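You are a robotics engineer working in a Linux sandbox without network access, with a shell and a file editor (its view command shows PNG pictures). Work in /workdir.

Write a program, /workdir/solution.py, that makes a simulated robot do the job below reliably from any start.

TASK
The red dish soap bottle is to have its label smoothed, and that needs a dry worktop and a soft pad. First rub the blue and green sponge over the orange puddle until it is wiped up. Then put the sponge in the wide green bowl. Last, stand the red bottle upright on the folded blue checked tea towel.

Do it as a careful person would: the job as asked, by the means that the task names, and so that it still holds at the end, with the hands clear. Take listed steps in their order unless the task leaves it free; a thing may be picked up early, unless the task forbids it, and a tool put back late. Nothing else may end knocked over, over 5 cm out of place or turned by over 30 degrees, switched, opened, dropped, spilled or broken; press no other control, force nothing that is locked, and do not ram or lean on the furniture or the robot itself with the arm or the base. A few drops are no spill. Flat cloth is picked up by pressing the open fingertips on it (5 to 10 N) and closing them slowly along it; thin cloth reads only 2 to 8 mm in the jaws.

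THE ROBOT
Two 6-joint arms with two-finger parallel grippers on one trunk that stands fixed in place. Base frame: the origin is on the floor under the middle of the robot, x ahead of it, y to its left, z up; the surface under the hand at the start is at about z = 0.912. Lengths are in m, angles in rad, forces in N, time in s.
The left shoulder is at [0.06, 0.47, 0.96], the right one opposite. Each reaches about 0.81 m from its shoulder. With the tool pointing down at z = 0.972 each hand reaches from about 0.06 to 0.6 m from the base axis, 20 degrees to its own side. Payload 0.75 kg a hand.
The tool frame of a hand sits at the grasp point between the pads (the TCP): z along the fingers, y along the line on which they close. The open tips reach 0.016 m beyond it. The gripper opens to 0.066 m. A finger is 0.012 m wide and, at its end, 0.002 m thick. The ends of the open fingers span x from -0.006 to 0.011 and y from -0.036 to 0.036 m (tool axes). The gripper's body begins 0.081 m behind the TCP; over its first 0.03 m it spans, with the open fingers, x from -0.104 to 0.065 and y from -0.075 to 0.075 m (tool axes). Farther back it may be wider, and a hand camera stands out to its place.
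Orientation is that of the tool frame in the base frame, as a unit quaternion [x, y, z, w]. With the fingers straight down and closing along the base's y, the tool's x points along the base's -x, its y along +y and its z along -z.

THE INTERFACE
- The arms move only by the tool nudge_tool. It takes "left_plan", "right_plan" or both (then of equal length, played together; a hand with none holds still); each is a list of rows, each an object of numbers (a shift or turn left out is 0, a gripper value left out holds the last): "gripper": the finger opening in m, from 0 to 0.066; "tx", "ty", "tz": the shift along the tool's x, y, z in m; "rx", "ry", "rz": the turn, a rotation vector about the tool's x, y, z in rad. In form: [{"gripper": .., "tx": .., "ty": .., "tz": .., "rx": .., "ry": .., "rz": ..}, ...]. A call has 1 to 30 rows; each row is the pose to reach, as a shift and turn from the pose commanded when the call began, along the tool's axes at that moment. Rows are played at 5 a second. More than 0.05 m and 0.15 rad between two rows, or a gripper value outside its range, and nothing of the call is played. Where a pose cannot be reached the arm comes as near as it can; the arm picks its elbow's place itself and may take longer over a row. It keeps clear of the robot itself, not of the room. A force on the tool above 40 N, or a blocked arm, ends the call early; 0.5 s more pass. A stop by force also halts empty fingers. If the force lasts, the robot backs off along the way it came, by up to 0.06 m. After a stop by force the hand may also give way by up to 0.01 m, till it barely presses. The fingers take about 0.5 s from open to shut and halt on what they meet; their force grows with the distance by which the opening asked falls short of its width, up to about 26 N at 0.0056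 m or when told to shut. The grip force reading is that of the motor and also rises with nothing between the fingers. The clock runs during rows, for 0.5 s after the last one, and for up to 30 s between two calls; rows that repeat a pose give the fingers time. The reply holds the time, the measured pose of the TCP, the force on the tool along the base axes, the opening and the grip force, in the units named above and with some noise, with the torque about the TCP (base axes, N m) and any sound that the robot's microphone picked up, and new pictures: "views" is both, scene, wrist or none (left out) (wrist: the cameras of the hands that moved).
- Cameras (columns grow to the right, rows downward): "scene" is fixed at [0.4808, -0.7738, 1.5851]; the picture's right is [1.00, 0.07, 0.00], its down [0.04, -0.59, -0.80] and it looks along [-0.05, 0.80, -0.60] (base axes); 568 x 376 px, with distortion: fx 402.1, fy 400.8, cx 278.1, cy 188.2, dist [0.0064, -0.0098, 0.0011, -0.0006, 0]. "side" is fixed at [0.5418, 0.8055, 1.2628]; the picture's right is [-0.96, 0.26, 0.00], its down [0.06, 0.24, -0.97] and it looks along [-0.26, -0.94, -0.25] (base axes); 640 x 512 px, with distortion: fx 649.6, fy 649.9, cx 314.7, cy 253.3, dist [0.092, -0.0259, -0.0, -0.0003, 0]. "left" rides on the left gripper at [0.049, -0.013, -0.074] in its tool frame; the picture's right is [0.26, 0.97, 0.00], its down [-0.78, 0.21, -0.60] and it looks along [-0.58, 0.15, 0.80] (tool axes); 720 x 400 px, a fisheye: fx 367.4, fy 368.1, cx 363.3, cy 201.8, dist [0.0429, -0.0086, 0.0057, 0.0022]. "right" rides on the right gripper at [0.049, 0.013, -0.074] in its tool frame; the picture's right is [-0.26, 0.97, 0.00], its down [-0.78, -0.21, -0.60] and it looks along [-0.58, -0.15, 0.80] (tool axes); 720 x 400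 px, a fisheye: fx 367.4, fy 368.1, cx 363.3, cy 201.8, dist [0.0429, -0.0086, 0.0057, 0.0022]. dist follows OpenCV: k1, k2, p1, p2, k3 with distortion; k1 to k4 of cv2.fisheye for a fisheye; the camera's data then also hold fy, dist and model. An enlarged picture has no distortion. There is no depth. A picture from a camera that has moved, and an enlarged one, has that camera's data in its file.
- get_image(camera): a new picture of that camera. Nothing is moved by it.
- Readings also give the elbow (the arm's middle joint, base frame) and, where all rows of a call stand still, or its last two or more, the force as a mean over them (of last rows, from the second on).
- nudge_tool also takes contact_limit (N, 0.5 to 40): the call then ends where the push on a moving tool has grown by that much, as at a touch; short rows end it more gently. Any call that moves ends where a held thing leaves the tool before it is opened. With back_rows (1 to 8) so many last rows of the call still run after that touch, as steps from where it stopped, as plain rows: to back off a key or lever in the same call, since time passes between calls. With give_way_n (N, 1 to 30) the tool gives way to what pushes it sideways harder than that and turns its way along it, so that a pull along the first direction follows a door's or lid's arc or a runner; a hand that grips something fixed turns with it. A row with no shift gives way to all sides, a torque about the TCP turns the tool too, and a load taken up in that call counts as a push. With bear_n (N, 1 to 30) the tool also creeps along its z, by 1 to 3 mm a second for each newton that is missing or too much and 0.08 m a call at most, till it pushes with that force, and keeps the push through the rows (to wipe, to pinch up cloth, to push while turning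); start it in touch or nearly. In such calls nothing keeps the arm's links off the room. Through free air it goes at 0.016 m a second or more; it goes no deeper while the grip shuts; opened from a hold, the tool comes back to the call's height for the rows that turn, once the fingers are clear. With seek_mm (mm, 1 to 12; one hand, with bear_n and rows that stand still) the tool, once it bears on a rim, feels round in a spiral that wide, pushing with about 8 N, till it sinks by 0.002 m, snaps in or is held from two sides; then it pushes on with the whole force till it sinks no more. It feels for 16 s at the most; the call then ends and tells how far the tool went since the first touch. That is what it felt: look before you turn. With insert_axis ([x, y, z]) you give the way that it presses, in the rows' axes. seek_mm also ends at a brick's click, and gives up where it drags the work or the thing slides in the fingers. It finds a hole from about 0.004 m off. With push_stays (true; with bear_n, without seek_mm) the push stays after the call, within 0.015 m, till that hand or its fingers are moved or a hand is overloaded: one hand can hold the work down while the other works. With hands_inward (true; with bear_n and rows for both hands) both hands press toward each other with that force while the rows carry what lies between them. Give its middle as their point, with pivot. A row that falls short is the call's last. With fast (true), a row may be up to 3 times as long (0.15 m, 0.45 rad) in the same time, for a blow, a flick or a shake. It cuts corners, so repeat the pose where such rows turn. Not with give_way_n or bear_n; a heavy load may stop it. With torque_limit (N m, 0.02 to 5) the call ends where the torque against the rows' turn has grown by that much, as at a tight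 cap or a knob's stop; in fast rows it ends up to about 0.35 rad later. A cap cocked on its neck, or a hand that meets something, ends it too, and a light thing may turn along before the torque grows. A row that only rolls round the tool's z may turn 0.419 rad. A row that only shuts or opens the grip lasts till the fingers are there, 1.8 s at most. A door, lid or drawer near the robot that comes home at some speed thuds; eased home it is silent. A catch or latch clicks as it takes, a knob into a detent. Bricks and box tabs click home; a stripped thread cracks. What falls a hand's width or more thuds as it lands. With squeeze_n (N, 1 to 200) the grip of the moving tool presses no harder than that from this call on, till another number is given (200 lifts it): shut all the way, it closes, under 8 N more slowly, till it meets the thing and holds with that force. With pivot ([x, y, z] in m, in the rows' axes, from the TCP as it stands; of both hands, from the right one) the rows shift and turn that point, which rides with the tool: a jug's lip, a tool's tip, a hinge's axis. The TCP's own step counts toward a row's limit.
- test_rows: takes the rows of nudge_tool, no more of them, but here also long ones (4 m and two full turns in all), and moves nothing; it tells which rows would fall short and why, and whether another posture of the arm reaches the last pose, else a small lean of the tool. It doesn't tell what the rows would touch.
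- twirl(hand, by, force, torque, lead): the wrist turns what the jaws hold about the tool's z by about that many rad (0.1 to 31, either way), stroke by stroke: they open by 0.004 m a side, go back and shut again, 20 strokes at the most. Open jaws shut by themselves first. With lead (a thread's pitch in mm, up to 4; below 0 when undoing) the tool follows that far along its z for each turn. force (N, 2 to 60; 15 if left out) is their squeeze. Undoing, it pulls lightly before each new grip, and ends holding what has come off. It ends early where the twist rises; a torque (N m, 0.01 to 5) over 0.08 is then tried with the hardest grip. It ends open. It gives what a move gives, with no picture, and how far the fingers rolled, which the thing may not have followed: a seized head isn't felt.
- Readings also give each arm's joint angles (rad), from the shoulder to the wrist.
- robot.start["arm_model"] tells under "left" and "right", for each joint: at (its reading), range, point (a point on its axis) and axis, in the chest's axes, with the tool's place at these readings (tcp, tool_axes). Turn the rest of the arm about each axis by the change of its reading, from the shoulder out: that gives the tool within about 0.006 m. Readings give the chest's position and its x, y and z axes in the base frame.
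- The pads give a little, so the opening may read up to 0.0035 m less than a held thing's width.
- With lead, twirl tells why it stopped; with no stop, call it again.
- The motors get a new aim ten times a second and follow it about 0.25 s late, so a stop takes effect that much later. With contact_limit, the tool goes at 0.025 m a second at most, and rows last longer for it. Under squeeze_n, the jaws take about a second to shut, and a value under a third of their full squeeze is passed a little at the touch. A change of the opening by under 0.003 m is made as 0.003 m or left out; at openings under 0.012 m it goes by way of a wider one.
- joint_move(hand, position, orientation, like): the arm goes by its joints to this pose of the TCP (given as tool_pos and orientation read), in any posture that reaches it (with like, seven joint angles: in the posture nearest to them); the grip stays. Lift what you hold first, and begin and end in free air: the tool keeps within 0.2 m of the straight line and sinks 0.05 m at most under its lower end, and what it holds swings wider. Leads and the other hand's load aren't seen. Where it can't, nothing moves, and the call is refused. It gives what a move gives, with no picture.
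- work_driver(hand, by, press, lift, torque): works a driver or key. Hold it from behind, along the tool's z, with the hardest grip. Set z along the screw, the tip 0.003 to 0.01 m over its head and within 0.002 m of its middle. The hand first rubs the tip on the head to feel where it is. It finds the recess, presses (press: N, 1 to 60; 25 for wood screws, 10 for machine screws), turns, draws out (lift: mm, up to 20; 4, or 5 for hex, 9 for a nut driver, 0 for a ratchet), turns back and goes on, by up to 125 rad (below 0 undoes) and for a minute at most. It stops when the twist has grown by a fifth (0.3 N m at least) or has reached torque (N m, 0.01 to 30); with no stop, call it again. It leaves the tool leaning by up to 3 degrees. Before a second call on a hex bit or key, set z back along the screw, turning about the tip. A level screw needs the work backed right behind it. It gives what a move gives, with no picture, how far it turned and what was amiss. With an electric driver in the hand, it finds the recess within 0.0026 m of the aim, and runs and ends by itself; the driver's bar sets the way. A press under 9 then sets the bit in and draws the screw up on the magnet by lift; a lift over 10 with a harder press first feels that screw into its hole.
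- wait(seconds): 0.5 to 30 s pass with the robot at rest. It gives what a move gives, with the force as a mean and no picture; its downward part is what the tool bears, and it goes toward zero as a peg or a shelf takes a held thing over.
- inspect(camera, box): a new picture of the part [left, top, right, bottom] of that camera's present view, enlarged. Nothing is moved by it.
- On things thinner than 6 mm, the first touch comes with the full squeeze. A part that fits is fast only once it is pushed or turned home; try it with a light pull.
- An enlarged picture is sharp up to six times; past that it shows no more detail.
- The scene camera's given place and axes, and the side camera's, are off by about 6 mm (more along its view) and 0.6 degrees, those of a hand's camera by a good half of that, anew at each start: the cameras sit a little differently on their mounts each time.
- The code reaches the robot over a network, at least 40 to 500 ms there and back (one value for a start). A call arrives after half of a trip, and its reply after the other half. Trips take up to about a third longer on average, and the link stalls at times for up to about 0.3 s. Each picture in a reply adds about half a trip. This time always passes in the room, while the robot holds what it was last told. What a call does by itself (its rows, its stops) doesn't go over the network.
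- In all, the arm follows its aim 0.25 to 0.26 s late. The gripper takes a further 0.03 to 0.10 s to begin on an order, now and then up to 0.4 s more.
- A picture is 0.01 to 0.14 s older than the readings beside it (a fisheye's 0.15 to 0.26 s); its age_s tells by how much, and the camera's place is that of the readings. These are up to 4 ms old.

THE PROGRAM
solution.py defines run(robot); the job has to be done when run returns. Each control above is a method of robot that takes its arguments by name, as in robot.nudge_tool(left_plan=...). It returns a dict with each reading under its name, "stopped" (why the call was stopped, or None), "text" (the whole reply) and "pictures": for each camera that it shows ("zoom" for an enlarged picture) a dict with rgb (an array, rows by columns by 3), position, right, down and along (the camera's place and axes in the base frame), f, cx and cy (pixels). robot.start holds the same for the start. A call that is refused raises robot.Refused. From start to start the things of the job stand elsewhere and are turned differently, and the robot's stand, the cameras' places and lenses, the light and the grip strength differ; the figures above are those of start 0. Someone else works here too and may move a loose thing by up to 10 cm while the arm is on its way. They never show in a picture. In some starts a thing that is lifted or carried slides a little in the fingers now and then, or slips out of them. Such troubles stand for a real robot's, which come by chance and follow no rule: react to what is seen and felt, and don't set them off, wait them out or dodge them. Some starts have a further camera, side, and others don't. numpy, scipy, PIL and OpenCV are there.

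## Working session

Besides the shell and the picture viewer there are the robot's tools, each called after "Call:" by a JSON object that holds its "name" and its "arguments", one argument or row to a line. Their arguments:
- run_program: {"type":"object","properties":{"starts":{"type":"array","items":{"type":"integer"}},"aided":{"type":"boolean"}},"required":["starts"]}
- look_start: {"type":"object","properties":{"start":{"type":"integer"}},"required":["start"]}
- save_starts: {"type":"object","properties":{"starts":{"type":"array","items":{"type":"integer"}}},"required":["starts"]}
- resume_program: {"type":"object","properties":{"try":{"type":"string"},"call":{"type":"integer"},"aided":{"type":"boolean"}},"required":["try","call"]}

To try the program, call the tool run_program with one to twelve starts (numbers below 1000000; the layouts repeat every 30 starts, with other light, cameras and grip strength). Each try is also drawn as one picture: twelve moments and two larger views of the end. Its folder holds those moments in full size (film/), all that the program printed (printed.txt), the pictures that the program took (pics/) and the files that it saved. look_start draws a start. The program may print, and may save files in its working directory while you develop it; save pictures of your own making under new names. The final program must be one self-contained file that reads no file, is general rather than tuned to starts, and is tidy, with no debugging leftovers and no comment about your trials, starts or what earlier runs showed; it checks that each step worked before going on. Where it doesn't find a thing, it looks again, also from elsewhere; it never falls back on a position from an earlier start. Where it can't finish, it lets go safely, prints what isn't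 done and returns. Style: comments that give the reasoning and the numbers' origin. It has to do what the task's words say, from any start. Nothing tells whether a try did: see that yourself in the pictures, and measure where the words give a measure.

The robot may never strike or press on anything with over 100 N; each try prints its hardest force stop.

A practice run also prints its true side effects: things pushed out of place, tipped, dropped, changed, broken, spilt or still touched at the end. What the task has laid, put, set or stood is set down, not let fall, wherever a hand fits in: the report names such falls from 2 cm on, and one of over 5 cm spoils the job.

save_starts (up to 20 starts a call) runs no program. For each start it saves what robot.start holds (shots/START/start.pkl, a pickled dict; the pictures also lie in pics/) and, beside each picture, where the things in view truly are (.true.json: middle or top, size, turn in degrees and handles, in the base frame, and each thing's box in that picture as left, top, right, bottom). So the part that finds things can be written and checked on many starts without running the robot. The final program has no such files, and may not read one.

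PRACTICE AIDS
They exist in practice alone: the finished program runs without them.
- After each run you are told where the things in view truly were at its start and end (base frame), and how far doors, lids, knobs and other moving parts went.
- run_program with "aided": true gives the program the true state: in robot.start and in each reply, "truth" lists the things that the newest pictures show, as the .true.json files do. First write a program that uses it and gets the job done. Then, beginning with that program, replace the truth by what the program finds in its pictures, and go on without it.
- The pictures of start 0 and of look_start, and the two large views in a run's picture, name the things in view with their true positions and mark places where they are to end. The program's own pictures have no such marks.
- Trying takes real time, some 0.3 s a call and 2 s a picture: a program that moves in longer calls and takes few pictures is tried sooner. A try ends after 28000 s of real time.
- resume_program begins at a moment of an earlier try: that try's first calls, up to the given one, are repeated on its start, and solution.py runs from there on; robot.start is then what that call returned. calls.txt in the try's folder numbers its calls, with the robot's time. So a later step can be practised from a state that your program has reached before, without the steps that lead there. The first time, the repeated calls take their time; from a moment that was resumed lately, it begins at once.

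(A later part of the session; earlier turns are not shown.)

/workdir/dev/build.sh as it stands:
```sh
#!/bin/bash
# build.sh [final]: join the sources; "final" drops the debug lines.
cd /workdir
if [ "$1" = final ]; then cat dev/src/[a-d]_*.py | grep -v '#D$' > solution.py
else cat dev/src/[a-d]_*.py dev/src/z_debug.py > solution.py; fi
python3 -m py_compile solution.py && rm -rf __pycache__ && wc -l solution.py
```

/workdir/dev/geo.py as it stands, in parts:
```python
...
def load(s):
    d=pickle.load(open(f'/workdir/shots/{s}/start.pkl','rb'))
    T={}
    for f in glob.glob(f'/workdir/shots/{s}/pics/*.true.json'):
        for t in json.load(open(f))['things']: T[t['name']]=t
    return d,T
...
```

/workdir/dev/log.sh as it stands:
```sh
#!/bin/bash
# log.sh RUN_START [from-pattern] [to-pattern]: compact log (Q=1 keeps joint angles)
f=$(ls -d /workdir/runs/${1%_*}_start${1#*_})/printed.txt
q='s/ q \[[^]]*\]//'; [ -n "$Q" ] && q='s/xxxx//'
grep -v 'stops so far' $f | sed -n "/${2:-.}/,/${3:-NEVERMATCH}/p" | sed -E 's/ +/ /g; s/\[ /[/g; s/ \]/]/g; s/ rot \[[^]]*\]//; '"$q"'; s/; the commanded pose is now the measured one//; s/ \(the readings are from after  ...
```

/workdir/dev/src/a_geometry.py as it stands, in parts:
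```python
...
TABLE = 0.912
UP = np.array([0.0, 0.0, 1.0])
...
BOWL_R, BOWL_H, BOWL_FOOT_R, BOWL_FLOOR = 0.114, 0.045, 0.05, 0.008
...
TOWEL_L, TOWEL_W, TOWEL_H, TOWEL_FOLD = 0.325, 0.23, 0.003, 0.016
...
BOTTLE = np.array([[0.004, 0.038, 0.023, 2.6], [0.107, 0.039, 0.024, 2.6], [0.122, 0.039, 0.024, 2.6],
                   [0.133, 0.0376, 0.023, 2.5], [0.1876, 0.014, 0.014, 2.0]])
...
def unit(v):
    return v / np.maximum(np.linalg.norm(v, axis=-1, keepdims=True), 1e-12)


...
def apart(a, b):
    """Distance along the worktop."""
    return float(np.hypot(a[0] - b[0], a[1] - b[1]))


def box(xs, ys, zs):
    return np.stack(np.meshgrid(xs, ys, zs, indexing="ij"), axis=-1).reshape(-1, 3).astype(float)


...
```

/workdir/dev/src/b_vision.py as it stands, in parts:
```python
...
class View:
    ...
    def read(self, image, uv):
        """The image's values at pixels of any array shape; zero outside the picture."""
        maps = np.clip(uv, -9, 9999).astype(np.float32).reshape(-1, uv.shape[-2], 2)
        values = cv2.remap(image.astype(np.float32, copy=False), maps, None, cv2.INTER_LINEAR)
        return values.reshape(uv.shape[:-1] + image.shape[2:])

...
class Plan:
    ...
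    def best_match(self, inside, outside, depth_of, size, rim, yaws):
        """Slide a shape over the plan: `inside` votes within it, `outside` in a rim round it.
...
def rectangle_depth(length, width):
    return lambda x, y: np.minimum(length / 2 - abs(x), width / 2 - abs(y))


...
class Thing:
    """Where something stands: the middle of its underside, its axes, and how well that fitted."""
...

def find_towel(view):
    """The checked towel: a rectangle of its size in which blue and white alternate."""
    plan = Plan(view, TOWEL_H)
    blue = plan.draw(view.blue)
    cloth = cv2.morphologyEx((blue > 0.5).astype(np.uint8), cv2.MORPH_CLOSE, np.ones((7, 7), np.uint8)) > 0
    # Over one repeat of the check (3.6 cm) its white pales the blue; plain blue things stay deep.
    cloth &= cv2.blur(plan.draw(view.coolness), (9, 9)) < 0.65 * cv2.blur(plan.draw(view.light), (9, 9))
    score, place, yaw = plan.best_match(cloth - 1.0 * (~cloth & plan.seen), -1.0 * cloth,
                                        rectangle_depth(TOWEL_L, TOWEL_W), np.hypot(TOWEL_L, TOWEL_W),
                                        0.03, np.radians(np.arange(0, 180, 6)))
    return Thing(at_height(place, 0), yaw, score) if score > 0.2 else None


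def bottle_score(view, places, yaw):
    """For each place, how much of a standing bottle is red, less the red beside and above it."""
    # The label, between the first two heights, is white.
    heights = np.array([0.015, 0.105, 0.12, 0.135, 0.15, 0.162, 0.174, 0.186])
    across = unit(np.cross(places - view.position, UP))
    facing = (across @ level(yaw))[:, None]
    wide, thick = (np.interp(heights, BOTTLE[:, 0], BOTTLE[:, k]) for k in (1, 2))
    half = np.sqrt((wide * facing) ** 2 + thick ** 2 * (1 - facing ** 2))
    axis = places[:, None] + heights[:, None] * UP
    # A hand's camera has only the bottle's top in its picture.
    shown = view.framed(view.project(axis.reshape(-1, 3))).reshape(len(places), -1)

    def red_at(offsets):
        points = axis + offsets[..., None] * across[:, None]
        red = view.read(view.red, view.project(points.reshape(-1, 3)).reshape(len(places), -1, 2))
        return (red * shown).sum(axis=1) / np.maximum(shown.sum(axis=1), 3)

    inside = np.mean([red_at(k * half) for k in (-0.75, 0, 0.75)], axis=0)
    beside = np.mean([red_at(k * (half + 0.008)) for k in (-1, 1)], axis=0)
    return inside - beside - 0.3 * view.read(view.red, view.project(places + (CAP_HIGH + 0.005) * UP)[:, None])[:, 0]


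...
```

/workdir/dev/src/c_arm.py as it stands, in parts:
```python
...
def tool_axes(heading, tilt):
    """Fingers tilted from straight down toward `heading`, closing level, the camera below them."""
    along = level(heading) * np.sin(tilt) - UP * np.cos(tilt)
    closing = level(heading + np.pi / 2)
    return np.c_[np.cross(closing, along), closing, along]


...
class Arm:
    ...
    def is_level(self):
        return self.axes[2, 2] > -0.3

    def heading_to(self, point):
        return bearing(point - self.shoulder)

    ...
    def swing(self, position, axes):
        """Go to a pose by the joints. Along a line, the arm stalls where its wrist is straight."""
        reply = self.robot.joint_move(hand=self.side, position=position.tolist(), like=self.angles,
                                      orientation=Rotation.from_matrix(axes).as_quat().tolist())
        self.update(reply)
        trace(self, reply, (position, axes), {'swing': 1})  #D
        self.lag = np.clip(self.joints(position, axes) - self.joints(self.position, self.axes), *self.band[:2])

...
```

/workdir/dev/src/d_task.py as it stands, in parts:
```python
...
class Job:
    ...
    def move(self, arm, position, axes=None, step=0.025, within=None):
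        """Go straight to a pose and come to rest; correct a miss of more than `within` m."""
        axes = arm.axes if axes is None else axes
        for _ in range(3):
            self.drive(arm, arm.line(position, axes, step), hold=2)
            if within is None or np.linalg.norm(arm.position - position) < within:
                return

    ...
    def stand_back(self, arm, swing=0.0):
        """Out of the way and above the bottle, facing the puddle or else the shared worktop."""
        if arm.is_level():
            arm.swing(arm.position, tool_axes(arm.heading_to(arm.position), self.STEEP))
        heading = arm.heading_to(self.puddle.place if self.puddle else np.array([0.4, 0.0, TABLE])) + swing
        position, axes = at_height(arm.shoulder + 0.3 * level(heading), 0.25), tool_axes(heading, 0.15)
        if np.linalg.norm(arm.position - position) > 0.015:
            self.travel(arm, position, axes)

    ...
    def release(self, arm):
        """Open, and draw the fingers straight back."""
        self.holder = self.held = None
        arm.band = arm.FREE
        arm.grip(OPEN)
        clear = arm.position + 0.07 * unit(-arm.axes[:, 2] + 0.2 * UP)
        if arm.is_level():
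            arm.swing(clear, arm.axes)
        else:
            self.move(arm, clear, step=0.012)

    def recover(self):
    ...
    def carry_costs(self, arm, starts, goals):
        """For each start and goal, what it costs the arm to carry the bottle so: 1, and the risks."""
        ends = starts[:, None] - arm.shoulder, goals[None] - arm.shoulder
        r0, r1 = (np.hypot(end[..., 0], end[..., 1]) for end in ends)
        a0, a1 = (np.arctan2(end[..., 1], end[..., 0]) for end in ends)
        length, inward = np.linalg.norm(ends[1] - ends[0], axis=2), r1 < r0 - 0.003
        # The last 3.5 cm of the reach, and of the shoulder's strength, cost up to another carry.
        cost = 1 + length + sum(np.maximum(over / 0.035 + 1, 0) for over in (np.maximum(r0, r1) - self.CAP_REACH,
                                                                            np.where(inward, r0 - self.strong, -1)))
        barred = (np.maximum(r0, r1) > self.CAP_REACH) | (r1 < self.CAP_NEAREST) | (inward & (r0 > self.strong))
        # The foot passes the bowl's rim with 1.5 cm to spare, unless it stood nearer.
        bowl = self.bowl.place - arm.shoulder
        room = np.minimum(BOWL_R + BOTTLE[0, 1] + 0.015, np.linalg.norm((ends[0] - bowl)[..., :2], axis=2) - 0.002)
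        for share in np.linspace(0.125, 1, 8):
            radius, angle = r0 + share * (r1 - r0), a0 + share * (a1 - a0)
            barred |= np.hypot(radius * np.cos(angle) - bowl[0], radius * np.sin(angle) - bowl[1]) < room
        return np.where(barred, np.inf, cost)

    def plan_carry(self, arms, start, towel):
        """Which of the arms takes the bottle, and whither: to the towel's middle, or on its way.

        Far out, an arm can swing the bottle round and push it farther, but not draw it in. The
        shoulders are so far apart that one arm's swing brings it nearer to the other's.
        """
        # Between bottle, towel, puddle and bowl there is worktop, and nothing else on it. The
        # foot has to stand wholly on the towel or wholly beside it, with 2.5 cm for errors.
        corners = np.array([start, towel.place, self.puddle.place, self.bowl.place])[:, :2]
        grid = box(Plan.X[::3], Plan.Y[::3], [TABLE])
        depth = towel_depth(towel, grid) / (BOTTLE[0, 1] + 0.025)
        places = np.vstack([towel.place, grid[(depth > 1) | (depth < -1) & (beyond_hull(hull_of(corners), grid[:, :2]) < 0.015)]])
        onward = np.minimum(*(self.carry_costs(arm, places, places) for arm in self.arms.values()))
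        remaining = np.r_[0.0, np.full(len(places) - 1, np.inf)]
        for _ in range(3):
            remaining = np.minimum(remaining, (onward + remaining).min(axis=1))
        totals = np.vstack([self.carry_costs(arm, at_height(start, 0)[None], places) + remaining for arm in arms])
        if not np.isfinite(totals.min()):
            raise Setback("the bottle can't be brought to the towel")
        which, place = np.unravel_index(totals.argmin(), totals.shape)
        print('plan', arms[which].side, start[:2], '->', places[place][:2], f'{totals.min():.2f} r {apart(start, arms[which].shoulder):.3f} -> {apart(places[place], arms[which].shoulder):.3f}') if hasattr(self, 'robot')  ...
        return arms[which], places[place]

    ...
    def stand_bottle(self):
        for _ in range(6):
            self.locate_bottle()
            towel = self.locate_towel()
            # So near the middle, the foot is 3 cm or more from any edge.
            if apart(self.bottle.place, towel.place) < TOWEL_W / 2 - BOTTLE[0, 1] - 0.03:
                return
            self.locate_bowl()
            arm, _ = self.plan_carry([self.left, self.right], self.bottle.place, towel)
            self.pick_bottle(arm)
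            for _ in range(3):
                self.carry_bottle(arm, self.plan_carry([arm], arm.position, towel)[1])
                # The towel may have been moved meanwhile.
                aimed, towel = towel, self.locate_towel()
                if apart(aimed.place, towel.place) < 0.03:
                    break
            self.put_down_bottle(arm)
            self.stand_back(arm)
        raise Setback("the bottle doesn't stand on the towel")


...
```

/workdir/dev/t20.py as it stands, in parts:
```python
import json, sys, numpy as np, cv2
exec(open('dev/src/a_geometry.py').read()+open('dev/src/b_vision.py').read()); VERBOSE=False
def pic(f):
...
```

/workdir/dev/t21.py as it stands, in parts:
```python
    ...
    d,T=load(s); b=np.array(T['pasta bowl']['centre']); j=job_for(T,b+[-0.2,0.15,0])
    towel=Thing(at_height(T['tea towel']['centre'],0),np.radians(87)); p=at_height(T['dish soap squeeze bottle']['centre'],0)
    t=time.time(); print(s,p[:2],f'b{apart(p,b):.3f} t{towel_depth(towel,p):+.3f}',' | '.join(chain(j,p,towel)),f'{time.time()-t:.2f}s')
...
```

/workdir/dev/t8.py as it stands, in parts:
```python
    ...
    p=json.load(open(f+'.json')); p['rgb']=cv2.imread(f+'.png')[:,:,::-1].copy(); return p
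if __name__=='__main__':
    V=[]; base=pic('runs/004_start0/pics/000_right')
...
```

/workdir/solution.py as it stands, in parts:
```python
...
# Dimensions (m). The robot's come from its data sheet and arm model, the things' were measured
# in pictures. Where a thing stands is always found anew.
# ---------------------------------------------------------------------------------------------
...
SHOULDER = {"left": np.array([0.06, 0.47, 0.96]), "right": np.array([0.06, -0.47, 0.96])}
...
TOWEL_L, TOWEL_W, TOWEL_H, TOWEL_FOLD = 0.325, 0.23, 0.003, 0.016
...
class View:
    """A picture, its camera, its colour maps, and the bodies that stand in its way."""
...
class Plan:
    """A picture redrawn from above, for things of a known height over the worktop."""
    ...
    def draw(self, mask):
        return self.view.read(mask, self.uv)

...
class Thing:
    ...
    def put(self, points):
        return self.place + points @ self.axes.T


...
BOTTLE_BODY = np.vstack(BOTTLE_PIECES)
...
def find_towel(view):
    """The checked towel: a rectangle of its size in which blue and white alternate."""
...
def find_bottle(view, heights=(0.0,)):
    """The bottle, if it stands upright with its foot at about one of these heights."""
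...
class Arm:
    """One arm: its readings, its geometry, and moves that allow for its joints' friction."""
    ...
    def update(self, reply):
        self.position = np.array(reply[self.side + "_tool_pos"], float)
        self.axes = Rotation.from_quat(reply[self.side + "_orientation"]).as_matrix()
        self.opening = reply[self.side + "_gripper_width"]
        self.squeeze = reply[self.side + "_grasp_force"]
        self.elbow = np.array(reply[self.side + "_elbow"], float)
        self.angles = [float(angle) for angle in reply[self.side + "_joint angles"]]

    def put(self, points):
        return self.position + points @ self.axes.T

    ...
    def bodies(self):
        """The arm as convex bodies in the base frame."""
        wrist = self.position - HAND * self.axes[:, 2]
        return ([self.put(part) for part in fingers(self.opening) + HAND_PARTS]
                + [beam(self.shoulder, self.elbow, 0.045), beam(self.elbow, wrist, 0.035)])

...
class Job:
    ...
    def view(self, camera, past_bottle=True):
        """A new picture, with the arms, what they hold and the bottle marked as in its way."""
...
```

View /workdir/dev/b.png

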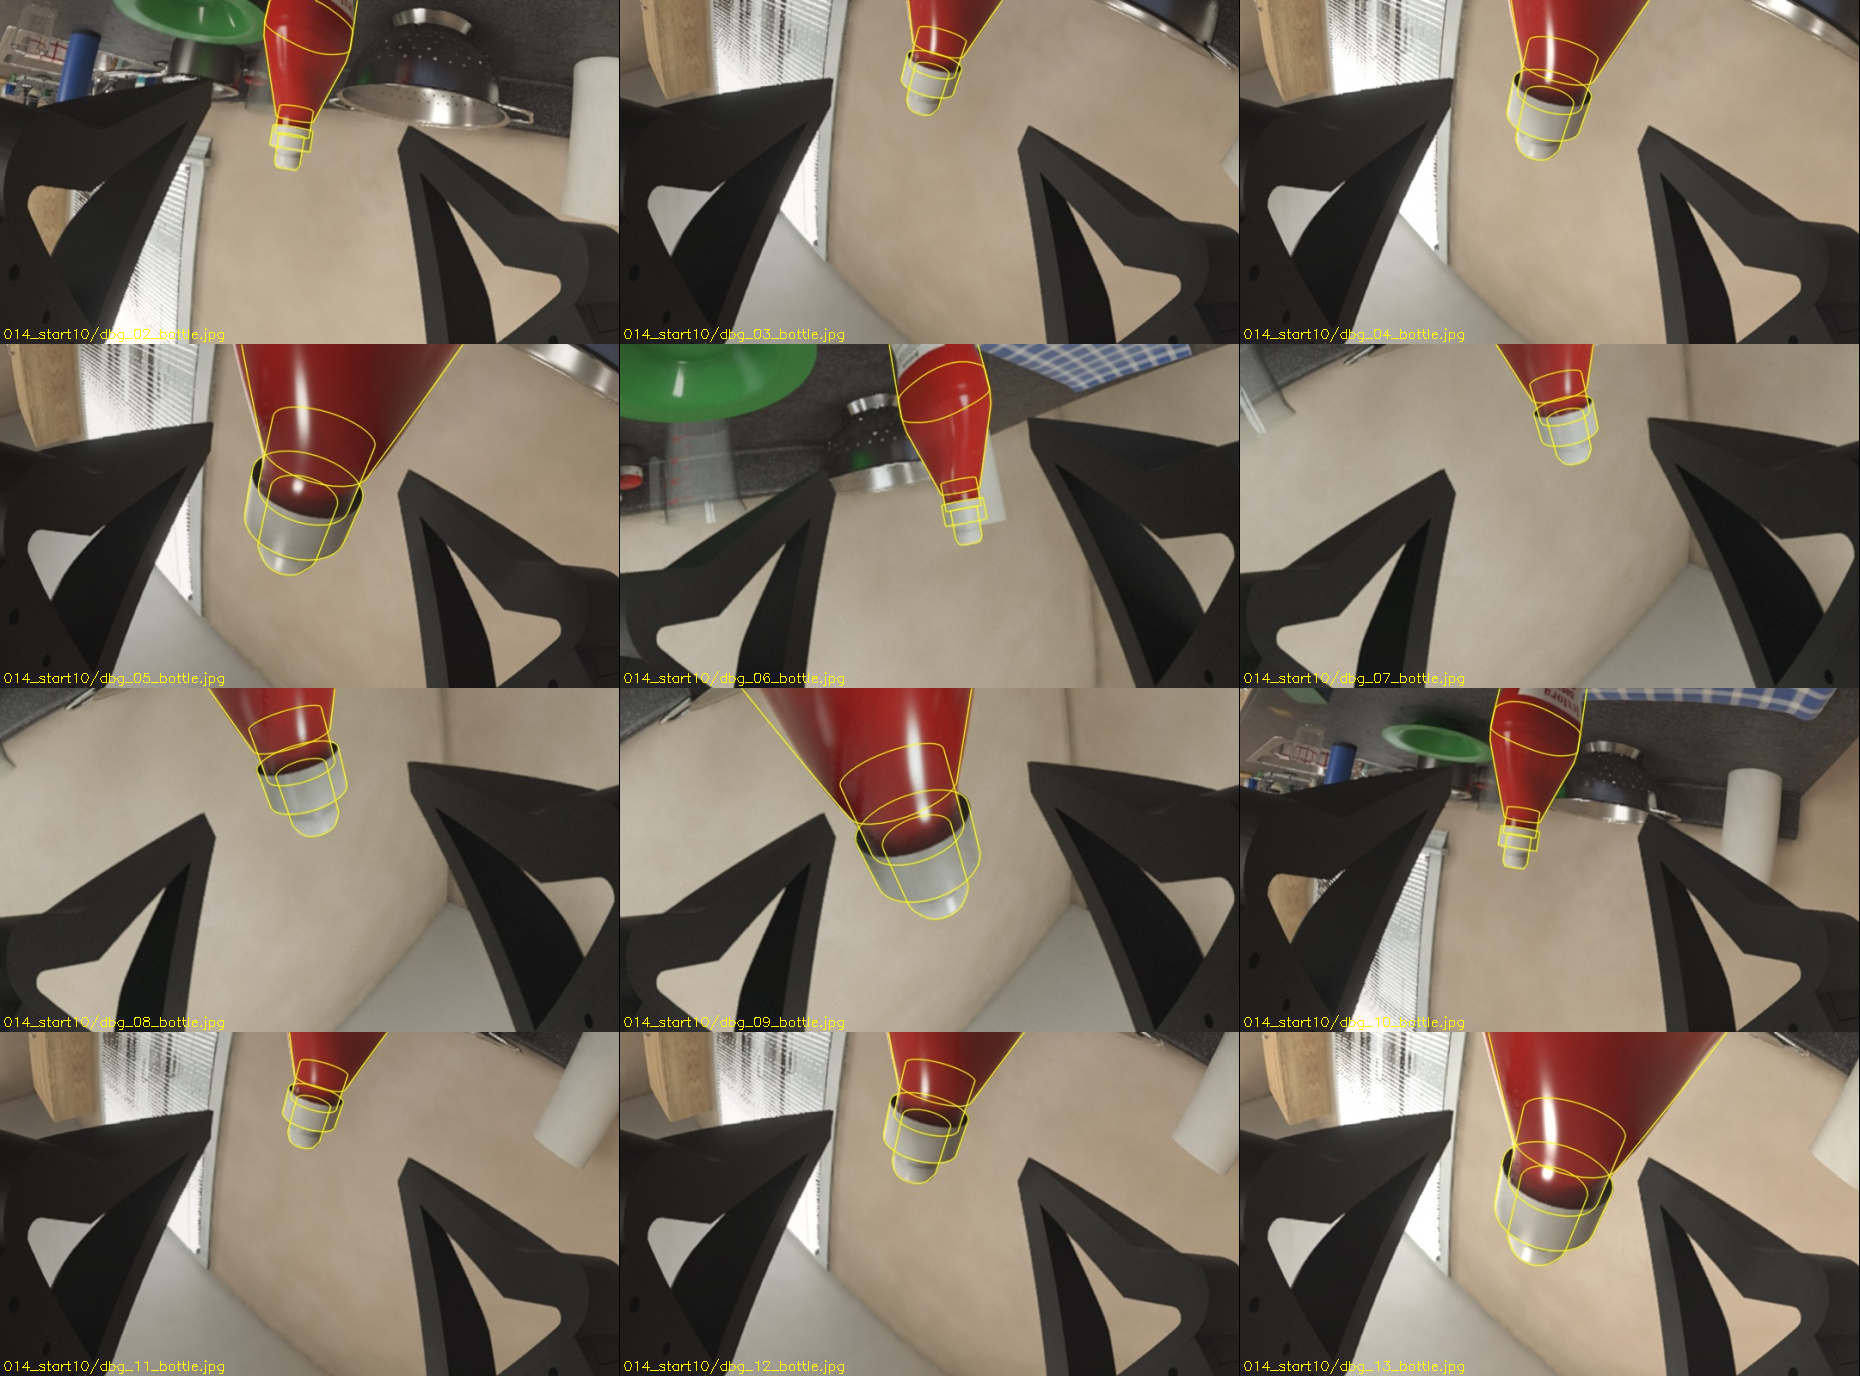

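```bash
cd /workdir && dev/build.sh && cat > dev/t22.py <<'E'
import sys,time; sys.path.insert(0,'/workdir'); sys.path.insert(0,'/workdir/dev')
from solution import *
from geo import load
from multiprocessing import Pool
def one(s):
    d,T=load(s); out=[]
    t=np.array(T['tea towel']['centre']); b=np.array(T['dish soap squeeze bottle']['centre'])
    for cam in ('scene','side'):
        v=View(d['pictures'][cam]); bo=find_bottle(v)
        if bo: v.screens.append(bo.put(BOTTLE_BODY))
        for side in ('left','right'):
            a=Arm.__new__(Arm); a.side=side; a.shoulder=SHOULDER[side]; a.update(d); v.screens+=a.bodies()
        f=find_towel(v)
        out.append([*(f.place-t)[:2]*1000, *((f.place-t)-(bo.place-b))[:2]*1000, f.fit] if f and bo else [np.nan]*5)
    return np.r_[out[0],out[1]]
if __name__=='__main__':
    R=np.array(Pool(4).map(one,range(40)))
    np.set_printoptions(precision=2,suppress=True)
    if len(sys.argv)>1: print(R)
    print('mean',np.nanmean(R,0)); print('std',np.nanstd(R,0)); print('max',np.nanmax(abs(R),0)); print('min fit',np.nanmin(R[:,[4,9]],0), np.isnan(R[:,[0,5]]).sum(0))
E
nproc; python3 dev/t22.py v
```

```text
1443 solution.py
2
[[  0.     6.     3.39  13.03   0.5    4.   -18.     2.51  10.6    0.74]
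 [  6.   -14.     1.59  -4.82   0.7    2.    -2.     2.94 -12.14   0.68]
 [  0.    28.     3.32  16.98   0.68   0.    60.     0.89  33.05   0.75]
 [ 12.    -8.     5.47   4.     0.76   4.    20.    10.84  38.57   0.75]
 [  2.    26.     4.85  18.1    0.61  10.   -10.     6.87 -10.31   0.57]
 [ 16.     0.     2.62  -2.14   0.89  -4.    -8.    -1.46  -4.45   0.68]
 [-12.    26.     2.74  17.14   0.75   4.   -10.     4.07  -5.78   0.87]
 [ 12.    24.     6.79  13.72   0.7    4.    -8.     2.74  -1.93   0.87]
 [ 24.    28.     8.12  22.72   0.73   8.    -4.     6.13  10.66   0.51]
 [ -6.     0.    -3.3   -4.94   0.71  -2.    40.     1.43  29.76   0.39]
 [  0.    38.     2.87  18.02   0.58   4.    18.     9.53 -19.47   0.78]
 [  8.   -20.     3.36  -2.74   0.69  12.     0.     1.51 -20.11   0.53]
 [ 18.    -2.    13.95  -0.94   0.47  -2.     2.     2.24 -12.13   0.38]
 [ 14.    -6.     4.6    5.89   0.77   6.    -6.     4.72  -7.84   0.7 ]
 [  6.   -10.     4.56   3.36   0.83  -2.     2.     0.14 -20.39   0.52]
 [  2.   -10.     3.24   4.12   0.77   6.    -6.    11.52  32.27   0.73]
 [ 14.    14.     5.15  11.29   0.81  -6.    10.     3.46  10.85   0.76]
 [  4.     4.    -5.47  -8.61   0.65   8.    48.     4.9   33.99   0.54]
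 [-12.    12.     5.6  -10.72   0.89   0.    -8.     4.28 -10.82   0.7 ]
 [  4.   -12.    -2.09  -7.94   0.66   8.    60.     4.71  42.25   0.74]
 [  2.   -14.    -1.06  -5.82   0.67  -2.    46.     5.87  46.24   0.72]
 [  4.    20.     3.81  10.53   0.68   8.     0.     4.16 -13.69   0.7 ]
 [ 24.   -10.    10.08   4.27   0.74   8.    -6.     6.59  -4.36   0.7 ]
 [  4.    28.     1.73  19.64   0.6    0.     4.     2.02  -5.46   0.76]
 [ 10.     2.     7.08   4.35   0.8   10.    -6.     2.3  -12.88   0.72]
 [ -6.     6.     3.44  -4.76   0.83  10.     2.    -4.55 -24.2    0.85]
 [ -4.   -10.     3.19  -5.67   0.67   0.    54.    -0.54  33.04   0.72]
 [  6.   -10.     6.73  -6.44   0.66   2.    14.     5.88  31.27   0.48]
 [  0.    -2.     2.94   9.27   0.8    0.    -6.     3.73  -8.5    0.74]
 [ 10.     8.    -2.45 -23.35   0.82 -10.   -28.    17.14  26.52   0.76]
 [-44.    70.   -39.91  68.29   0.54   4.   -10.     1.18  -0.13   0.72]
 [  2.     6.     6.29   3.96   0.87   2.   -10.    -3.48  -6.62   0.83]
 [  8.   -20.    -0.06  -6.     0.69  -4.    12.    42.11  40.81   0.77]
 [ 16.   -12.     2.59  -3.1    0.69   4.    -8.     4.48   2.39   0.51]
 [ 18.     6.     5.2   -8.83   0.6    6.    10.     3.62 -19.94   0.66]
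 [ -4.    -8.    -1.88  -8.35   0.67  16.     8.     6.16  14.32   0.45]
 [  4.   -18.    -2.77  -8.81   0.69   8.     6.     7.22  22.11   0.77]
 [  4.    20.     2.    16.29   0.77   4.    -4.     0.1   -7.37   0.9 ]
 [  0.    24.    -0.3   16.07   0.72   0.   -24.     1.77 -18.27   0.52]
 [-14.    -4.    -0.67  -5.25   0.79  -2.    64.     1.2   52.15   0.57]]
mean [3.8  5.15 1.93 4.3  0.71 3.2  7.45 4.77 6.6  0.68]
std [11.71 18.71  7.68 14.74  0.1   5.27 23.43  7.15 22.23  0.13]
max [44.   70.   39.91 68.29  0.89 16.   64.   42.11 52.15  0.9 ]
min fit [0.47 0.38] [0 0]
```

```bash
cd /workdir && cat > dev/t23.py <<'E'
import sys,time; sys.path.insert(0,'/workdir'); sys.path.insert(0,'/workdir/dev')
from solution import *
from geo import load
ims=[]
for s,cam in [(30,'scene'),(0,'scene'),(8,'scene'),(10,'scene'),(12,'scene'),(2,'side'),(19,'side'),(17,'side'),(12,'side'),(9,'side')]:
    d,T=load(s); view=v=View(d['pictures'][cam]); bo=find_bottle(v)
    if bo: v.screens.append(bo.put(BOTTLE_BODY))
    for side in ('left','right'):
        a=Arm.__new__(Arm); a.side=side; a.shoulder=SHOULDER[side]; a.update(d); v.screens+=a.bodies()
    plan=Plan(view,TOWEL_H); blue=plan.draw(view.blue)
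    cloth = cv2.morphologyEx((blue > 0.5).astype(np.uint8), cv2.MORPH_CLOSE, np.ones((7, 7), np.uint8)) > 0
    cloth &= cv2.blur(plan.draw(view.coolness), (9, 9)) < 0.65 * cv2.blur(plan.draw(view.light), (9, 9))
    rgb=plan.draw(view.rgb).astype(np.uint8)[...,::-1]
    m=np.dstack([(blue*255),cloth*255,~plan.seen*255]).astype(np.uint8)
    f=find_towel(v)
    out=[]
    for im in (rgb,m):
        im=cv2.resize(im,None,fx=3,fy=3,interpolation=cv2.INTER_NEAREST)
        for pts,c in ((np.array(T['tea towel']['corners']),(0,255,255)),(f.put(np.array([[1,1,0],[1,-1,0],[-1,-1,0],[-1,1,0]])*[TOWEL_L/2,TOWEL_W/2,0]),(255,0,255))):
            uv=np.c_[(pts[:,1]-Plan.Y[0])/Plan.CELL*3,(pts[:,0]-Plan.X[0])/Plan.CELL*3].astype(np.int32); cv2.polylines(im,[uv],True,c,1)
        im=np.ascontiguousarray(im[60:420,440:]); cv2.putText(im,f'{s} {cam}',(5,15),0,0.5,(255,255,255)); out.append(cv2.resize(im,(460,320)))
    ims.append(np.hstack(out))
cv2.imwrite('dev/b.png',np.vstack([np.hstack(ims[i:i+2]) for i in range(0,10,2)]))
E
python3 dev/t23.py
```

```text
(no output)
```

View /workdir/dev/b.png

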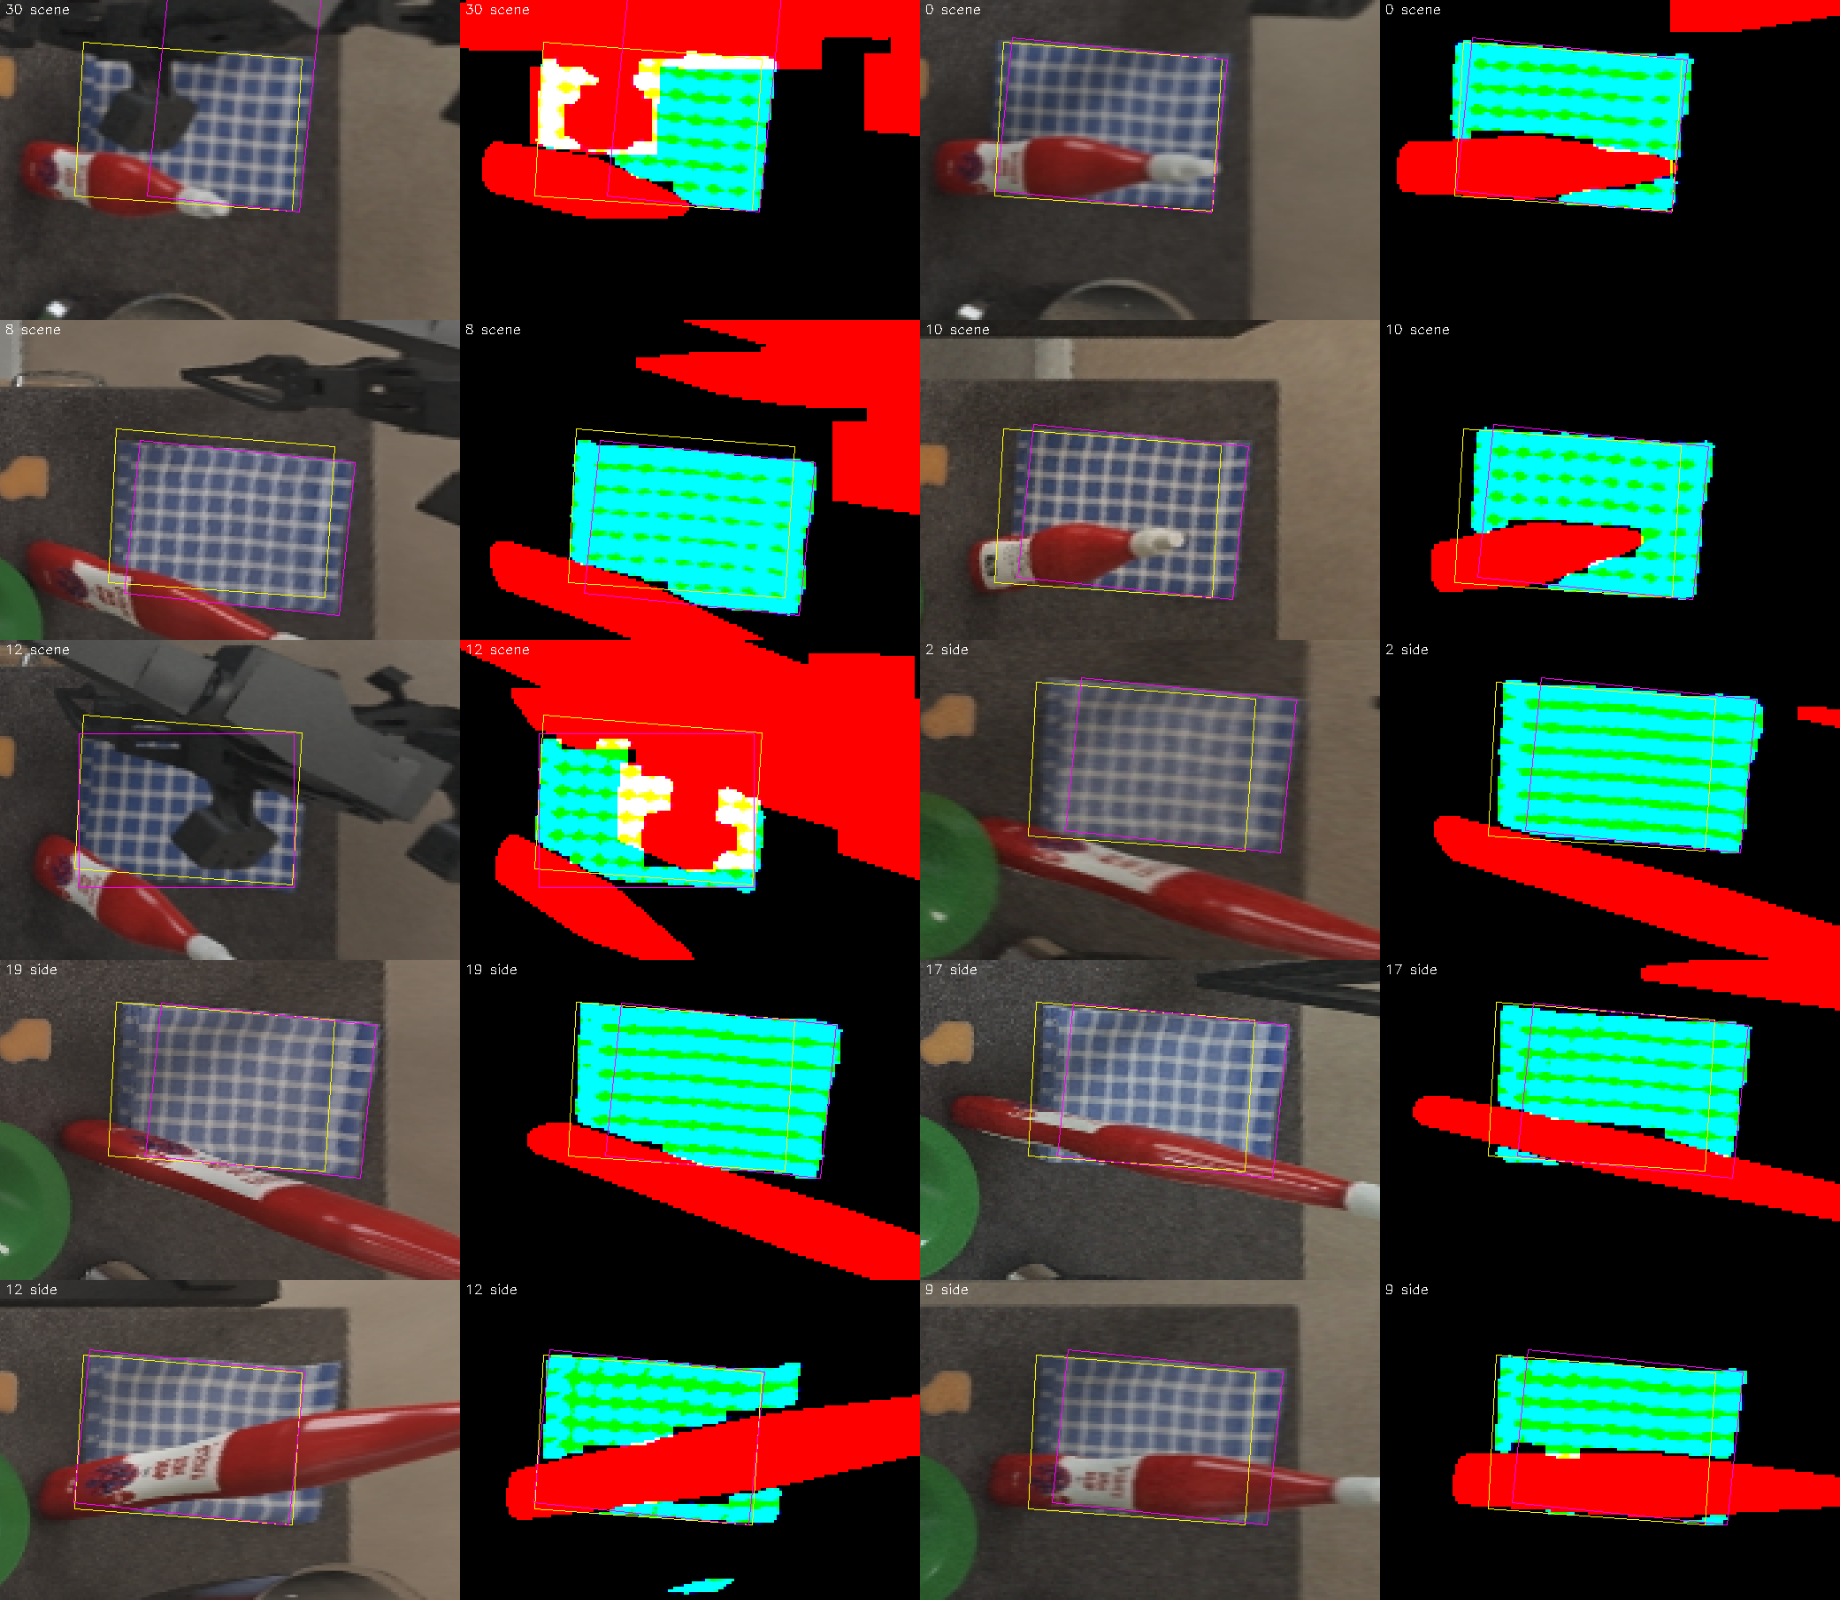

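```bash
cd /workdir && python3 - <<'E'
p='dev/src/b_vision.py'; s=open(p).read()
old=s[s.index("def find_towel(view):"):s.index("def bottle_score(")]
new='''def find_towel(view):
    """The checked towel: a rectangle of its size in which blue and white alternate."""
    cloth = bare = None
    # Seen at a slant, its raised edges cover worktop behind it: look at two heights.
    cloth, bare = True, False
    for height in (0.7 * TOWEL_FOLD, 0.0):
        plan = Plan(view, height)
        check = cv2.morphologyEx((plan.draw(view.blue) > 0.5).astype(np.uint8), cv2.MORPH_CLOSE, np.ones((7, 7), np.uint8)) > 0
        # Over one repeat of the check (3.6 cm) its white pales the blue; plain blue things stay deep.
        check &= cv2.blur(plan.draw(view.coolness), (9, 9)) < 0.65 * cv2.blur(plan.draw(view.light), (9, 9))
        cloth, bare = cloth & check, bare | (~check & plan.seen)
    score, place, yaw = plan.best_match(1.0 * cloth - bare, -1.0 * cloth, rectangle_depth(TOWEL_L, TOWEL_W),
                                        np.hypot(TOWEL_L, TOWEL_W), 0.03, np.radians(np.arange(0, 180, 4)))
    return Thing(place, yaw, score) if score > 0.2 else None


'''.replace("    cloth = bare = None\n","")
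s=s.replace(old,new); open(p,'w').write(s)
E
dev/build.sh; python3 dev/t22.py v
```

```text
1445 solution.py
[[ -4.   -10.    -0.61  -2.97   0.52   4.    -2.     2.51  26.6    0.7 ]
 [ 10.   -14.     5.59  -4.82   0.7    2.    14.     2.94   3.86   0.63]
 [  0.    16.     3.32   4.98   0.74  -4.    28.    -3.11   1.05   0.82]
 [ 12.   -20.     5.47  -8.     0.76  -4.   -12.     2.84   6.57   0.84]
 [  2.    14.     4.85   6.1    0.65  -2.     2.    -5.13   1.69   0.53]
 [ 12.     4.    -1.38   1.86   0.9    0.     4.     2.54   7.55   0.66]
 [-16.    14.    -1.26   5.14   0.84   8.     2.     8.07   6.22   0.83]
 [  8.    12.     2.79   1.72   0.74   8.     4.     6.74  10.07   0.85]
 [ 20.     8.     4.12   2.72   0.81   8.   -16.     6.13  -1.34   0.47]
 [  2.     4.     4.7   -0.94   0.71  -2.    12.     1.43   1.76   0.43]
 [  0.    26.     2.87   6.02   0.62  -4.    34.     1.53  -3.47   0.66]
 [  4.   -16.    -0.64   1.26   0.66  20.     8.     9.51 -12.11   0.55]
 [ 10.    -2.     5.95  -0.94   0.44   2.    10.     6.24  -4.13   0.38]
 [ 18.   -18.     8.6   -6.11   0.81  10.     6.     8.72   4.16   0.64]
 [  6.   -18.     4.56  -4.64   0.88   2.    22.     4.14  -0.39   0.55]
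 [  2.   -14.     3.24   0.12   0.8    2.   -34.     7.52   4.27   0.82]
 [ 14.     6.     5.15   3.29   0.84 -18.    -2.    -8.54  -1.15   0.68]
 [ 12.     8.     2.53  -4.61   0.63   8.    20.     4.9    5.99   0.61]
 [-16.    16.     1.6   -6.72   0.84  -4.     8.     0.28   5.18   0.66]
 [  8.    -4.     1.91   0.06   0.66   0.    28.    -3.29  10.25   0.78]
 [  6.    -6.     2.94   2.18   0.66  -6.     2.     1.87   2.24   0.79]
 [  0.    16.    -0.19   6.53   0.76  12.    20.     8.16   6.31   0.62]
 [ 24.   -18.    10.08  -3.73   0.77   0.     2.    -1.41   3.64   0.67]
 [  4.    12.     1.73   3.64   0.67  -4.    20.    -1.98  10.54   0.68]
 [ 10.    -6.     7.08  -3.65   0.83  14.    10.     6.3    3.12   0.67]
 [ -6.    10.     3.44  -0.76   0.88  18.    18.     3.45  -8.2    0.74]
 [ -8.    -2.    -0.81   2.33   0.66  -4.    22.    -4.54   1.04   0.75]
 [  2.    -2.     2.73   1.56   0.64   2.   -14.     5.88   3.27   0.54]
 [  4.   -10.     6.94   1.27   0.83   0.     6.     3.73   3.5    0.69]
 [ 14.    20.     1.55 -11.35   0.76 -14.   -36.    13.14  18.52   0.81]
 [ -4.     6.     0.09   4.29   0.51   4.     6.     1.18  15.87   0.67]
 [  2.    -2.     6.29  -4.04   0.89   6.     2.     0.52   5.38   0.8 ]
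 [ 12.   -12.     3.94   2.     0.67 -12.     4.    34.11  32.81   0.77]
 [ 12.    -4.    -1.41   4.9    0.66   8.   -16.     8.48  -5.61   0.53]
 [ 14.    14.     1.2   -0.83   0.63  10.    26.     7.62  -3.94   0.59]
 [  0.     0.     2.12  -0.35   0.67  16.    -4.     6.16   2.32   0.44]
 [  8.   -10.     1.23  -0.81   0.68   8.   -14.     7.22   2.11   0.89]
 [  0.     4.    -2.     0.29   0.83   8.    -4.     4.1   -7.37   0.83]
 [  4.    12.     3.7    4.07   0.79   4.    -8.     5.77  -2.27   0.59]
 [-14.    -4.    -0.67  -5.25   0.79  -2.    20.     1.2    8.15   0.58]]
mean [ 4.7   0.75  2.83 -0.1   0.73  2.6   4.95  4.17  4.1   0.67]
std [ 8.96 12.03  2.87  4.21  0.11  8.08 15.62  6.55  8.42  0.13]
max [24.   26.   10.08 11.35  0.9  20.   36.   34.11 32.81  0.89]
min fit [0.44 0.38] [0 0]
```

```bash
cd /workdir && python3 - <<'E'
p='dev/src/d_task.py'; s=open(p).read()
old=s[s.index("        length, inward = np.linalg.norm(ends[1]"):s.index("    def plan_carry(")]
new='''        inward = r1 < r0 - Plan.CELL
        bowl = self.bowl.place - arm.shoulder
        gaps = np.array([np.hypot(radius * np.cos(angle) - bowl[0], radius * np.sin(angle) - bowl[1]) - BOWL_R - BOTTLE[0, 1]
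                         for radius, angle in ((r0 + share * (r1 - r0), a0 + share * (a1 - a0)) for share in np.linspace(0, 1, 7))])
        # What is to spare of the reach, of the shoulder's strength, and of the room beside the
        # bowl (1 cm, unless it stood nearer). The last 3.5 cm of each cost up to half a carry more.
        spare = np.array([self.CAP_REACH - np.maximum(r0, r1), np.where(inward, self.strong - r0, 1.0),
                          gaps.min(axis=0) - np.minimum(0.01, gaps[0] - 0.002)])
        cost = 1 + np.linalg.norm(ends[1] - ends[0], axis=2) + 0.5 * np.maximum(1 - spare / 0.035, 0).sum(axis=0)
        return np.where((spare.min(axis=0) < 0) | (r1 < self.CAP_NEAREST), np.inf, cost)

'''
s=s.replace(old,new)
s=s.replace("grid = box(Plan.X[::3], Plan.Y[::3], [TABLE])","grid = box(Plan.X[::2], Plan.Y[::2], [TABLE])")
s=s.replace('''        if arm.is_level():
            arm.swing(arm.position, tool_axes(arm.heading_to(arm.position), self.STEEP))
        heading''','''        heading''')
s=s.replace('''        clear = arm.position + 0.07 * unit(-arm.axes[:, 2] + 0.2 * UP)
        if arm.is_level():
            arm.swing(clear, arm.axes)
        else:
            self.move(arm, clear, step=0.012)
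''','''        if arm.is_level():
            # It rises by as much as it sags while the joints turn back.
            arm.swing(arm.position - 0.085 * arm.axes[:, 2] + 0.025 * UP, tool_axes(arm.heading_to(arm.position), self.STEEP))
        else:
            self.move(arm, arm.position + 0.07 * unit(-arm.axes[:, 2] + 0.2 * UP), step=0.012)
''')
s=s.replace('"""Open, and draw the fingers straight back."""','"""Open, and draw the fingers back."""')
s=s.replace('''            # So near the middle, the foot is 3 cm or more from any edge.
            if apart(self.bottle.place, towel.place) < TOWEL_W / 2 - BOTTLE[0, 1] - 0.03:''','''            # So near the middle, the foot is 2.5 cm or more from any edge.
            if apart(self.bottle.place, towel.place) < TOWEL_W / 2 - BOTTLE[0, 1] - 0.025:''')
s=s.replace("if apart(aimed.place, towel.place) < 0.03:","if apart(aimed.place, towel.place) < 0.035:")
open(p,'w').write(s)
E
dev/build.sh; python3 dev/t21.py | cut -c1-220
```

```text
1441 solution.py
0 [0.483 0.019] b0.229 t-0.065 l 0.618>0.420 (0.418,0.250) t+0.115 b0.469 0.43s
1 [0.492 0.023] b0.248 t-0.063 l 0.622>0.464 (0.468,0.250) t+0.115 b0.469 0.36s
2 [0.526 0.047] b0.198 t-0.085 l 0.629>0.396 (0.418,0.300) t+0.115 b0.469 0.43s
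3 [ 0.63  -0.084] b0.167 t-0.115 r 0.688>0.723 (0.494,0.108) t+0.069 b0.391 | l 0.565>0.532 (0.518,0.200) t+0.115 b0.469 0.78s
     fail [ 0.6899 -0.0353] [0.808, 0.765] ['FAIL']
     fail [ 0.7103 -0.0643] [0.842, 0.766] ['FAIL']
4 [ 0.563 -0.024] b0.180 t-0.106 r 0.672>0.671 (0.518,0.020) t-0.065 b0.235 | l 0.642>0.464 (0.468,0.250) t+0.115 b0.469 0.76s
5 [0.467 0.081] b0.245 t-0.054 l 0.563>0.396 (0.418,0.300) t+0.115 b0.469 0.36s
6 [0.638 0.029] b0.229 t-0.052 l 0.727>0.725 (0.622,0.012) t-0.070 b0.214 | r 0.740>0.744 (0.462,0.156) t+0.064 b0.403 | l 0.510>0.508 (0.518,0.250) t+0.115 b0.469 1.16s
     fail [0.6749 0.0077] [0.769, 0.779] ['FAIL']
     fail [ 0.6957 -0.0007] [0.791, 0.79] ['FAIL']
     fail [0.6926 0.0156] [0.779, 0.797] ['FAIL']
7 [ 0.588 -0.03 ] b0.229 t-0.064 r 0.687>0.723 (0.494,0.108) t+0.069 b0.391 | l 0.565>0.532 (0.518,0.200) t+0.115 b0.469 0.67s
     fail [0.6609 0.0031] [0.761, 0.765] ['FAIL']
8 [0.58  0.028] b0.191 t-0.106 r 0.720>0.722 (0.550,0.060) t-0.075 b0.233 | l 0.639>0.489 (0.518,0.300) t+0.115 b0.469 0.69s
9 [0.531 0.086] b0.246 t-0.048 l 0.608>0.442 (0.468,0.300) t+0.115 b0.469 0.39s
10 [0.601 0.043] b0.248 t-0.040 r 0.746>0.744 (0.462,0.156) t+0.064 b0.403 | l 0.510>0.508 (0.518,0.250) t+0.115 b0.469 0.77s
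11 [ 0.604 -0.078] b0.178 t-0.111 r 0.671>0.723 (0.494,0.108) t+0.069 b0.391 | l 0.565>0.532 (0.518,0.200) t+0.115 b0.469 0.72s
     fail [ 0.689  -0.0277] [0.802, 0.769] ['FAIL']
12 [0.554 0.042] b0.246 t-0.041 l 0.654>0.464 (0.468,0.250) t+0.115 b0.469 0.40s
13 [ 0.59  -0.007] b0.193 t-0.088 r 0.704>0.723 (0.422,0.156) t+0.066 b0.398 | l 0.479>0.464 (0.468,0.250) t+0.115 b0.469 0.85s
14 [ 0.531 -0.03 ] b0.183 t-0.114 r 0.645>0.665 (0.510,0.020) t-0.065 b0.238 | l 0.636>0.464 (0.468,0.250) t+0.115 b0.469 0.73s
15 [ 0.591 -0.001] b0.199 t-0.082 r 0.708>0.723 (0.422,0.156) t+0.066 b0.398 | l 0.479>0.464 (0.468,0.250) t+0.115 b0.469 0.86s
16 [ 0.527 -0.031] b0.184 t-0.115 r 0.641>0.665 (0.510,0.020) t-0.065 b0.238 | l 0.636>0.464 (0.468,0.250) t+0.115 b0.469 0.80s
17 [0.452 0.037] b0.211 t-0.098 l 0.584>0.396 (0.418,0.300) t+0.115 b0.469 0.39s
18 [0.589 0.045] b0.204 t-0.088 r 0.738>0.739 (0.566,0.068) t-0.067 b0.234 | l 0.646>0.489 (0.518,0.300) t+0.115 b0.469 0.78s
     fail [0.666  0.0148] [0.758, 0.776] ['FAIL']
19 [0.491 0.084] b0.241 t-0.049 l 0.579>0.396 (0.418,0.300) t+0.115 b0.469 0.40s
20 [ 0.553 -0.02 ] b0.186 t-0.103 r 0.667>0.665 (0.510,0.020) t-0.065 b0.238 | l 0.636>0.464 (0.468,0.250) t+0.115 b0.469 0.78s
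21 [0.629 0.053] b0.204 t-0.078 l 0.705>0.702 (0.606,0.028) t-0.105 b0.183 | r 0.739>0.739 (0.566,0.068) t-0.067 b0.234 | l 0.646>0.489 (0.518,0.300) t+0.115 b0.469 1.26s
     fail [0.6719 0.0023] [0.77, 0.773] ['FAIL']
     fail [ 0.6675 -0.0006] [0.768, 0.768] ['FAIL']
22 [0.608 0.008] b0.212 t-0.074 r 0.727>0.744 (0.462,0.156) t+0.064 b0.403 | l 0.510>0.508 (0.518,0.250) t+0.115 b0.469 0.82s
     fail [0.6821 0.0092] [0.774, 0.785] ['FAIL']
23 [ 0.49  -0.045] b0.214 t-0.078 l 0.671>0.448 (0.418,0.200) t+0.115 b0.469 0.36s
24 [0.556 0.031] b0.235 t-0.052 l 0.662>0.464 (0.468,0.250) t+0.115 b0.469 0.40s
25 [ 0.58  -0.024] b0.177 t-0.105 r 0.685>0.723 (0.422,0.156) t+0.066 b0.398 | l 0.479>0.464 (0.468,0.250) t+0.115 b0.469 0.78s
26 [0.472 0.013] b0.227 t-0.071 l 0.615>0.420 (0.418,0.250) t+0.115 b0.469 0.38s
27 [0.519 0.007] b0.222 t-0.077 l 0.652>0.464 (0.468,0.250) t+0.115 b0.469 0.34s
28 [ 0.493 -0.02 ] b0.189 t-0.103 l 0.654>0.420 (0.418,0.250) t+0.115 b0.469 0.34s
29 [ 0.585 -0.072] b0.179 t-0.103 r 0.659>0.721 (0.502,0.100) t+0.064 b0.363 | l 0.576>0.489 (0.468,0.200) t+0.115 b0.469 0.78s
{1: 114, 2: 93, 'FAIL': 11, 3: 8, 4: 1}
```

```bash
cd /workdir && cat >> dev/src/z_debug.py <<'E'
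import builtins
def print(*args):
    text = ' '.join(map(str, args))
    with open('log.txt', 'a') as f: f.write(text + '\n')
    if text.startswith(('Setback', 'Done', 'Not done', 'The hands', 'NOT', 'DONE')): builtins.print(text[:200])
E
sed -i 's#/printed.txt#/log.txt#' dev/log.sh && dev/build.sh
```

```text
1446 solution.py
```

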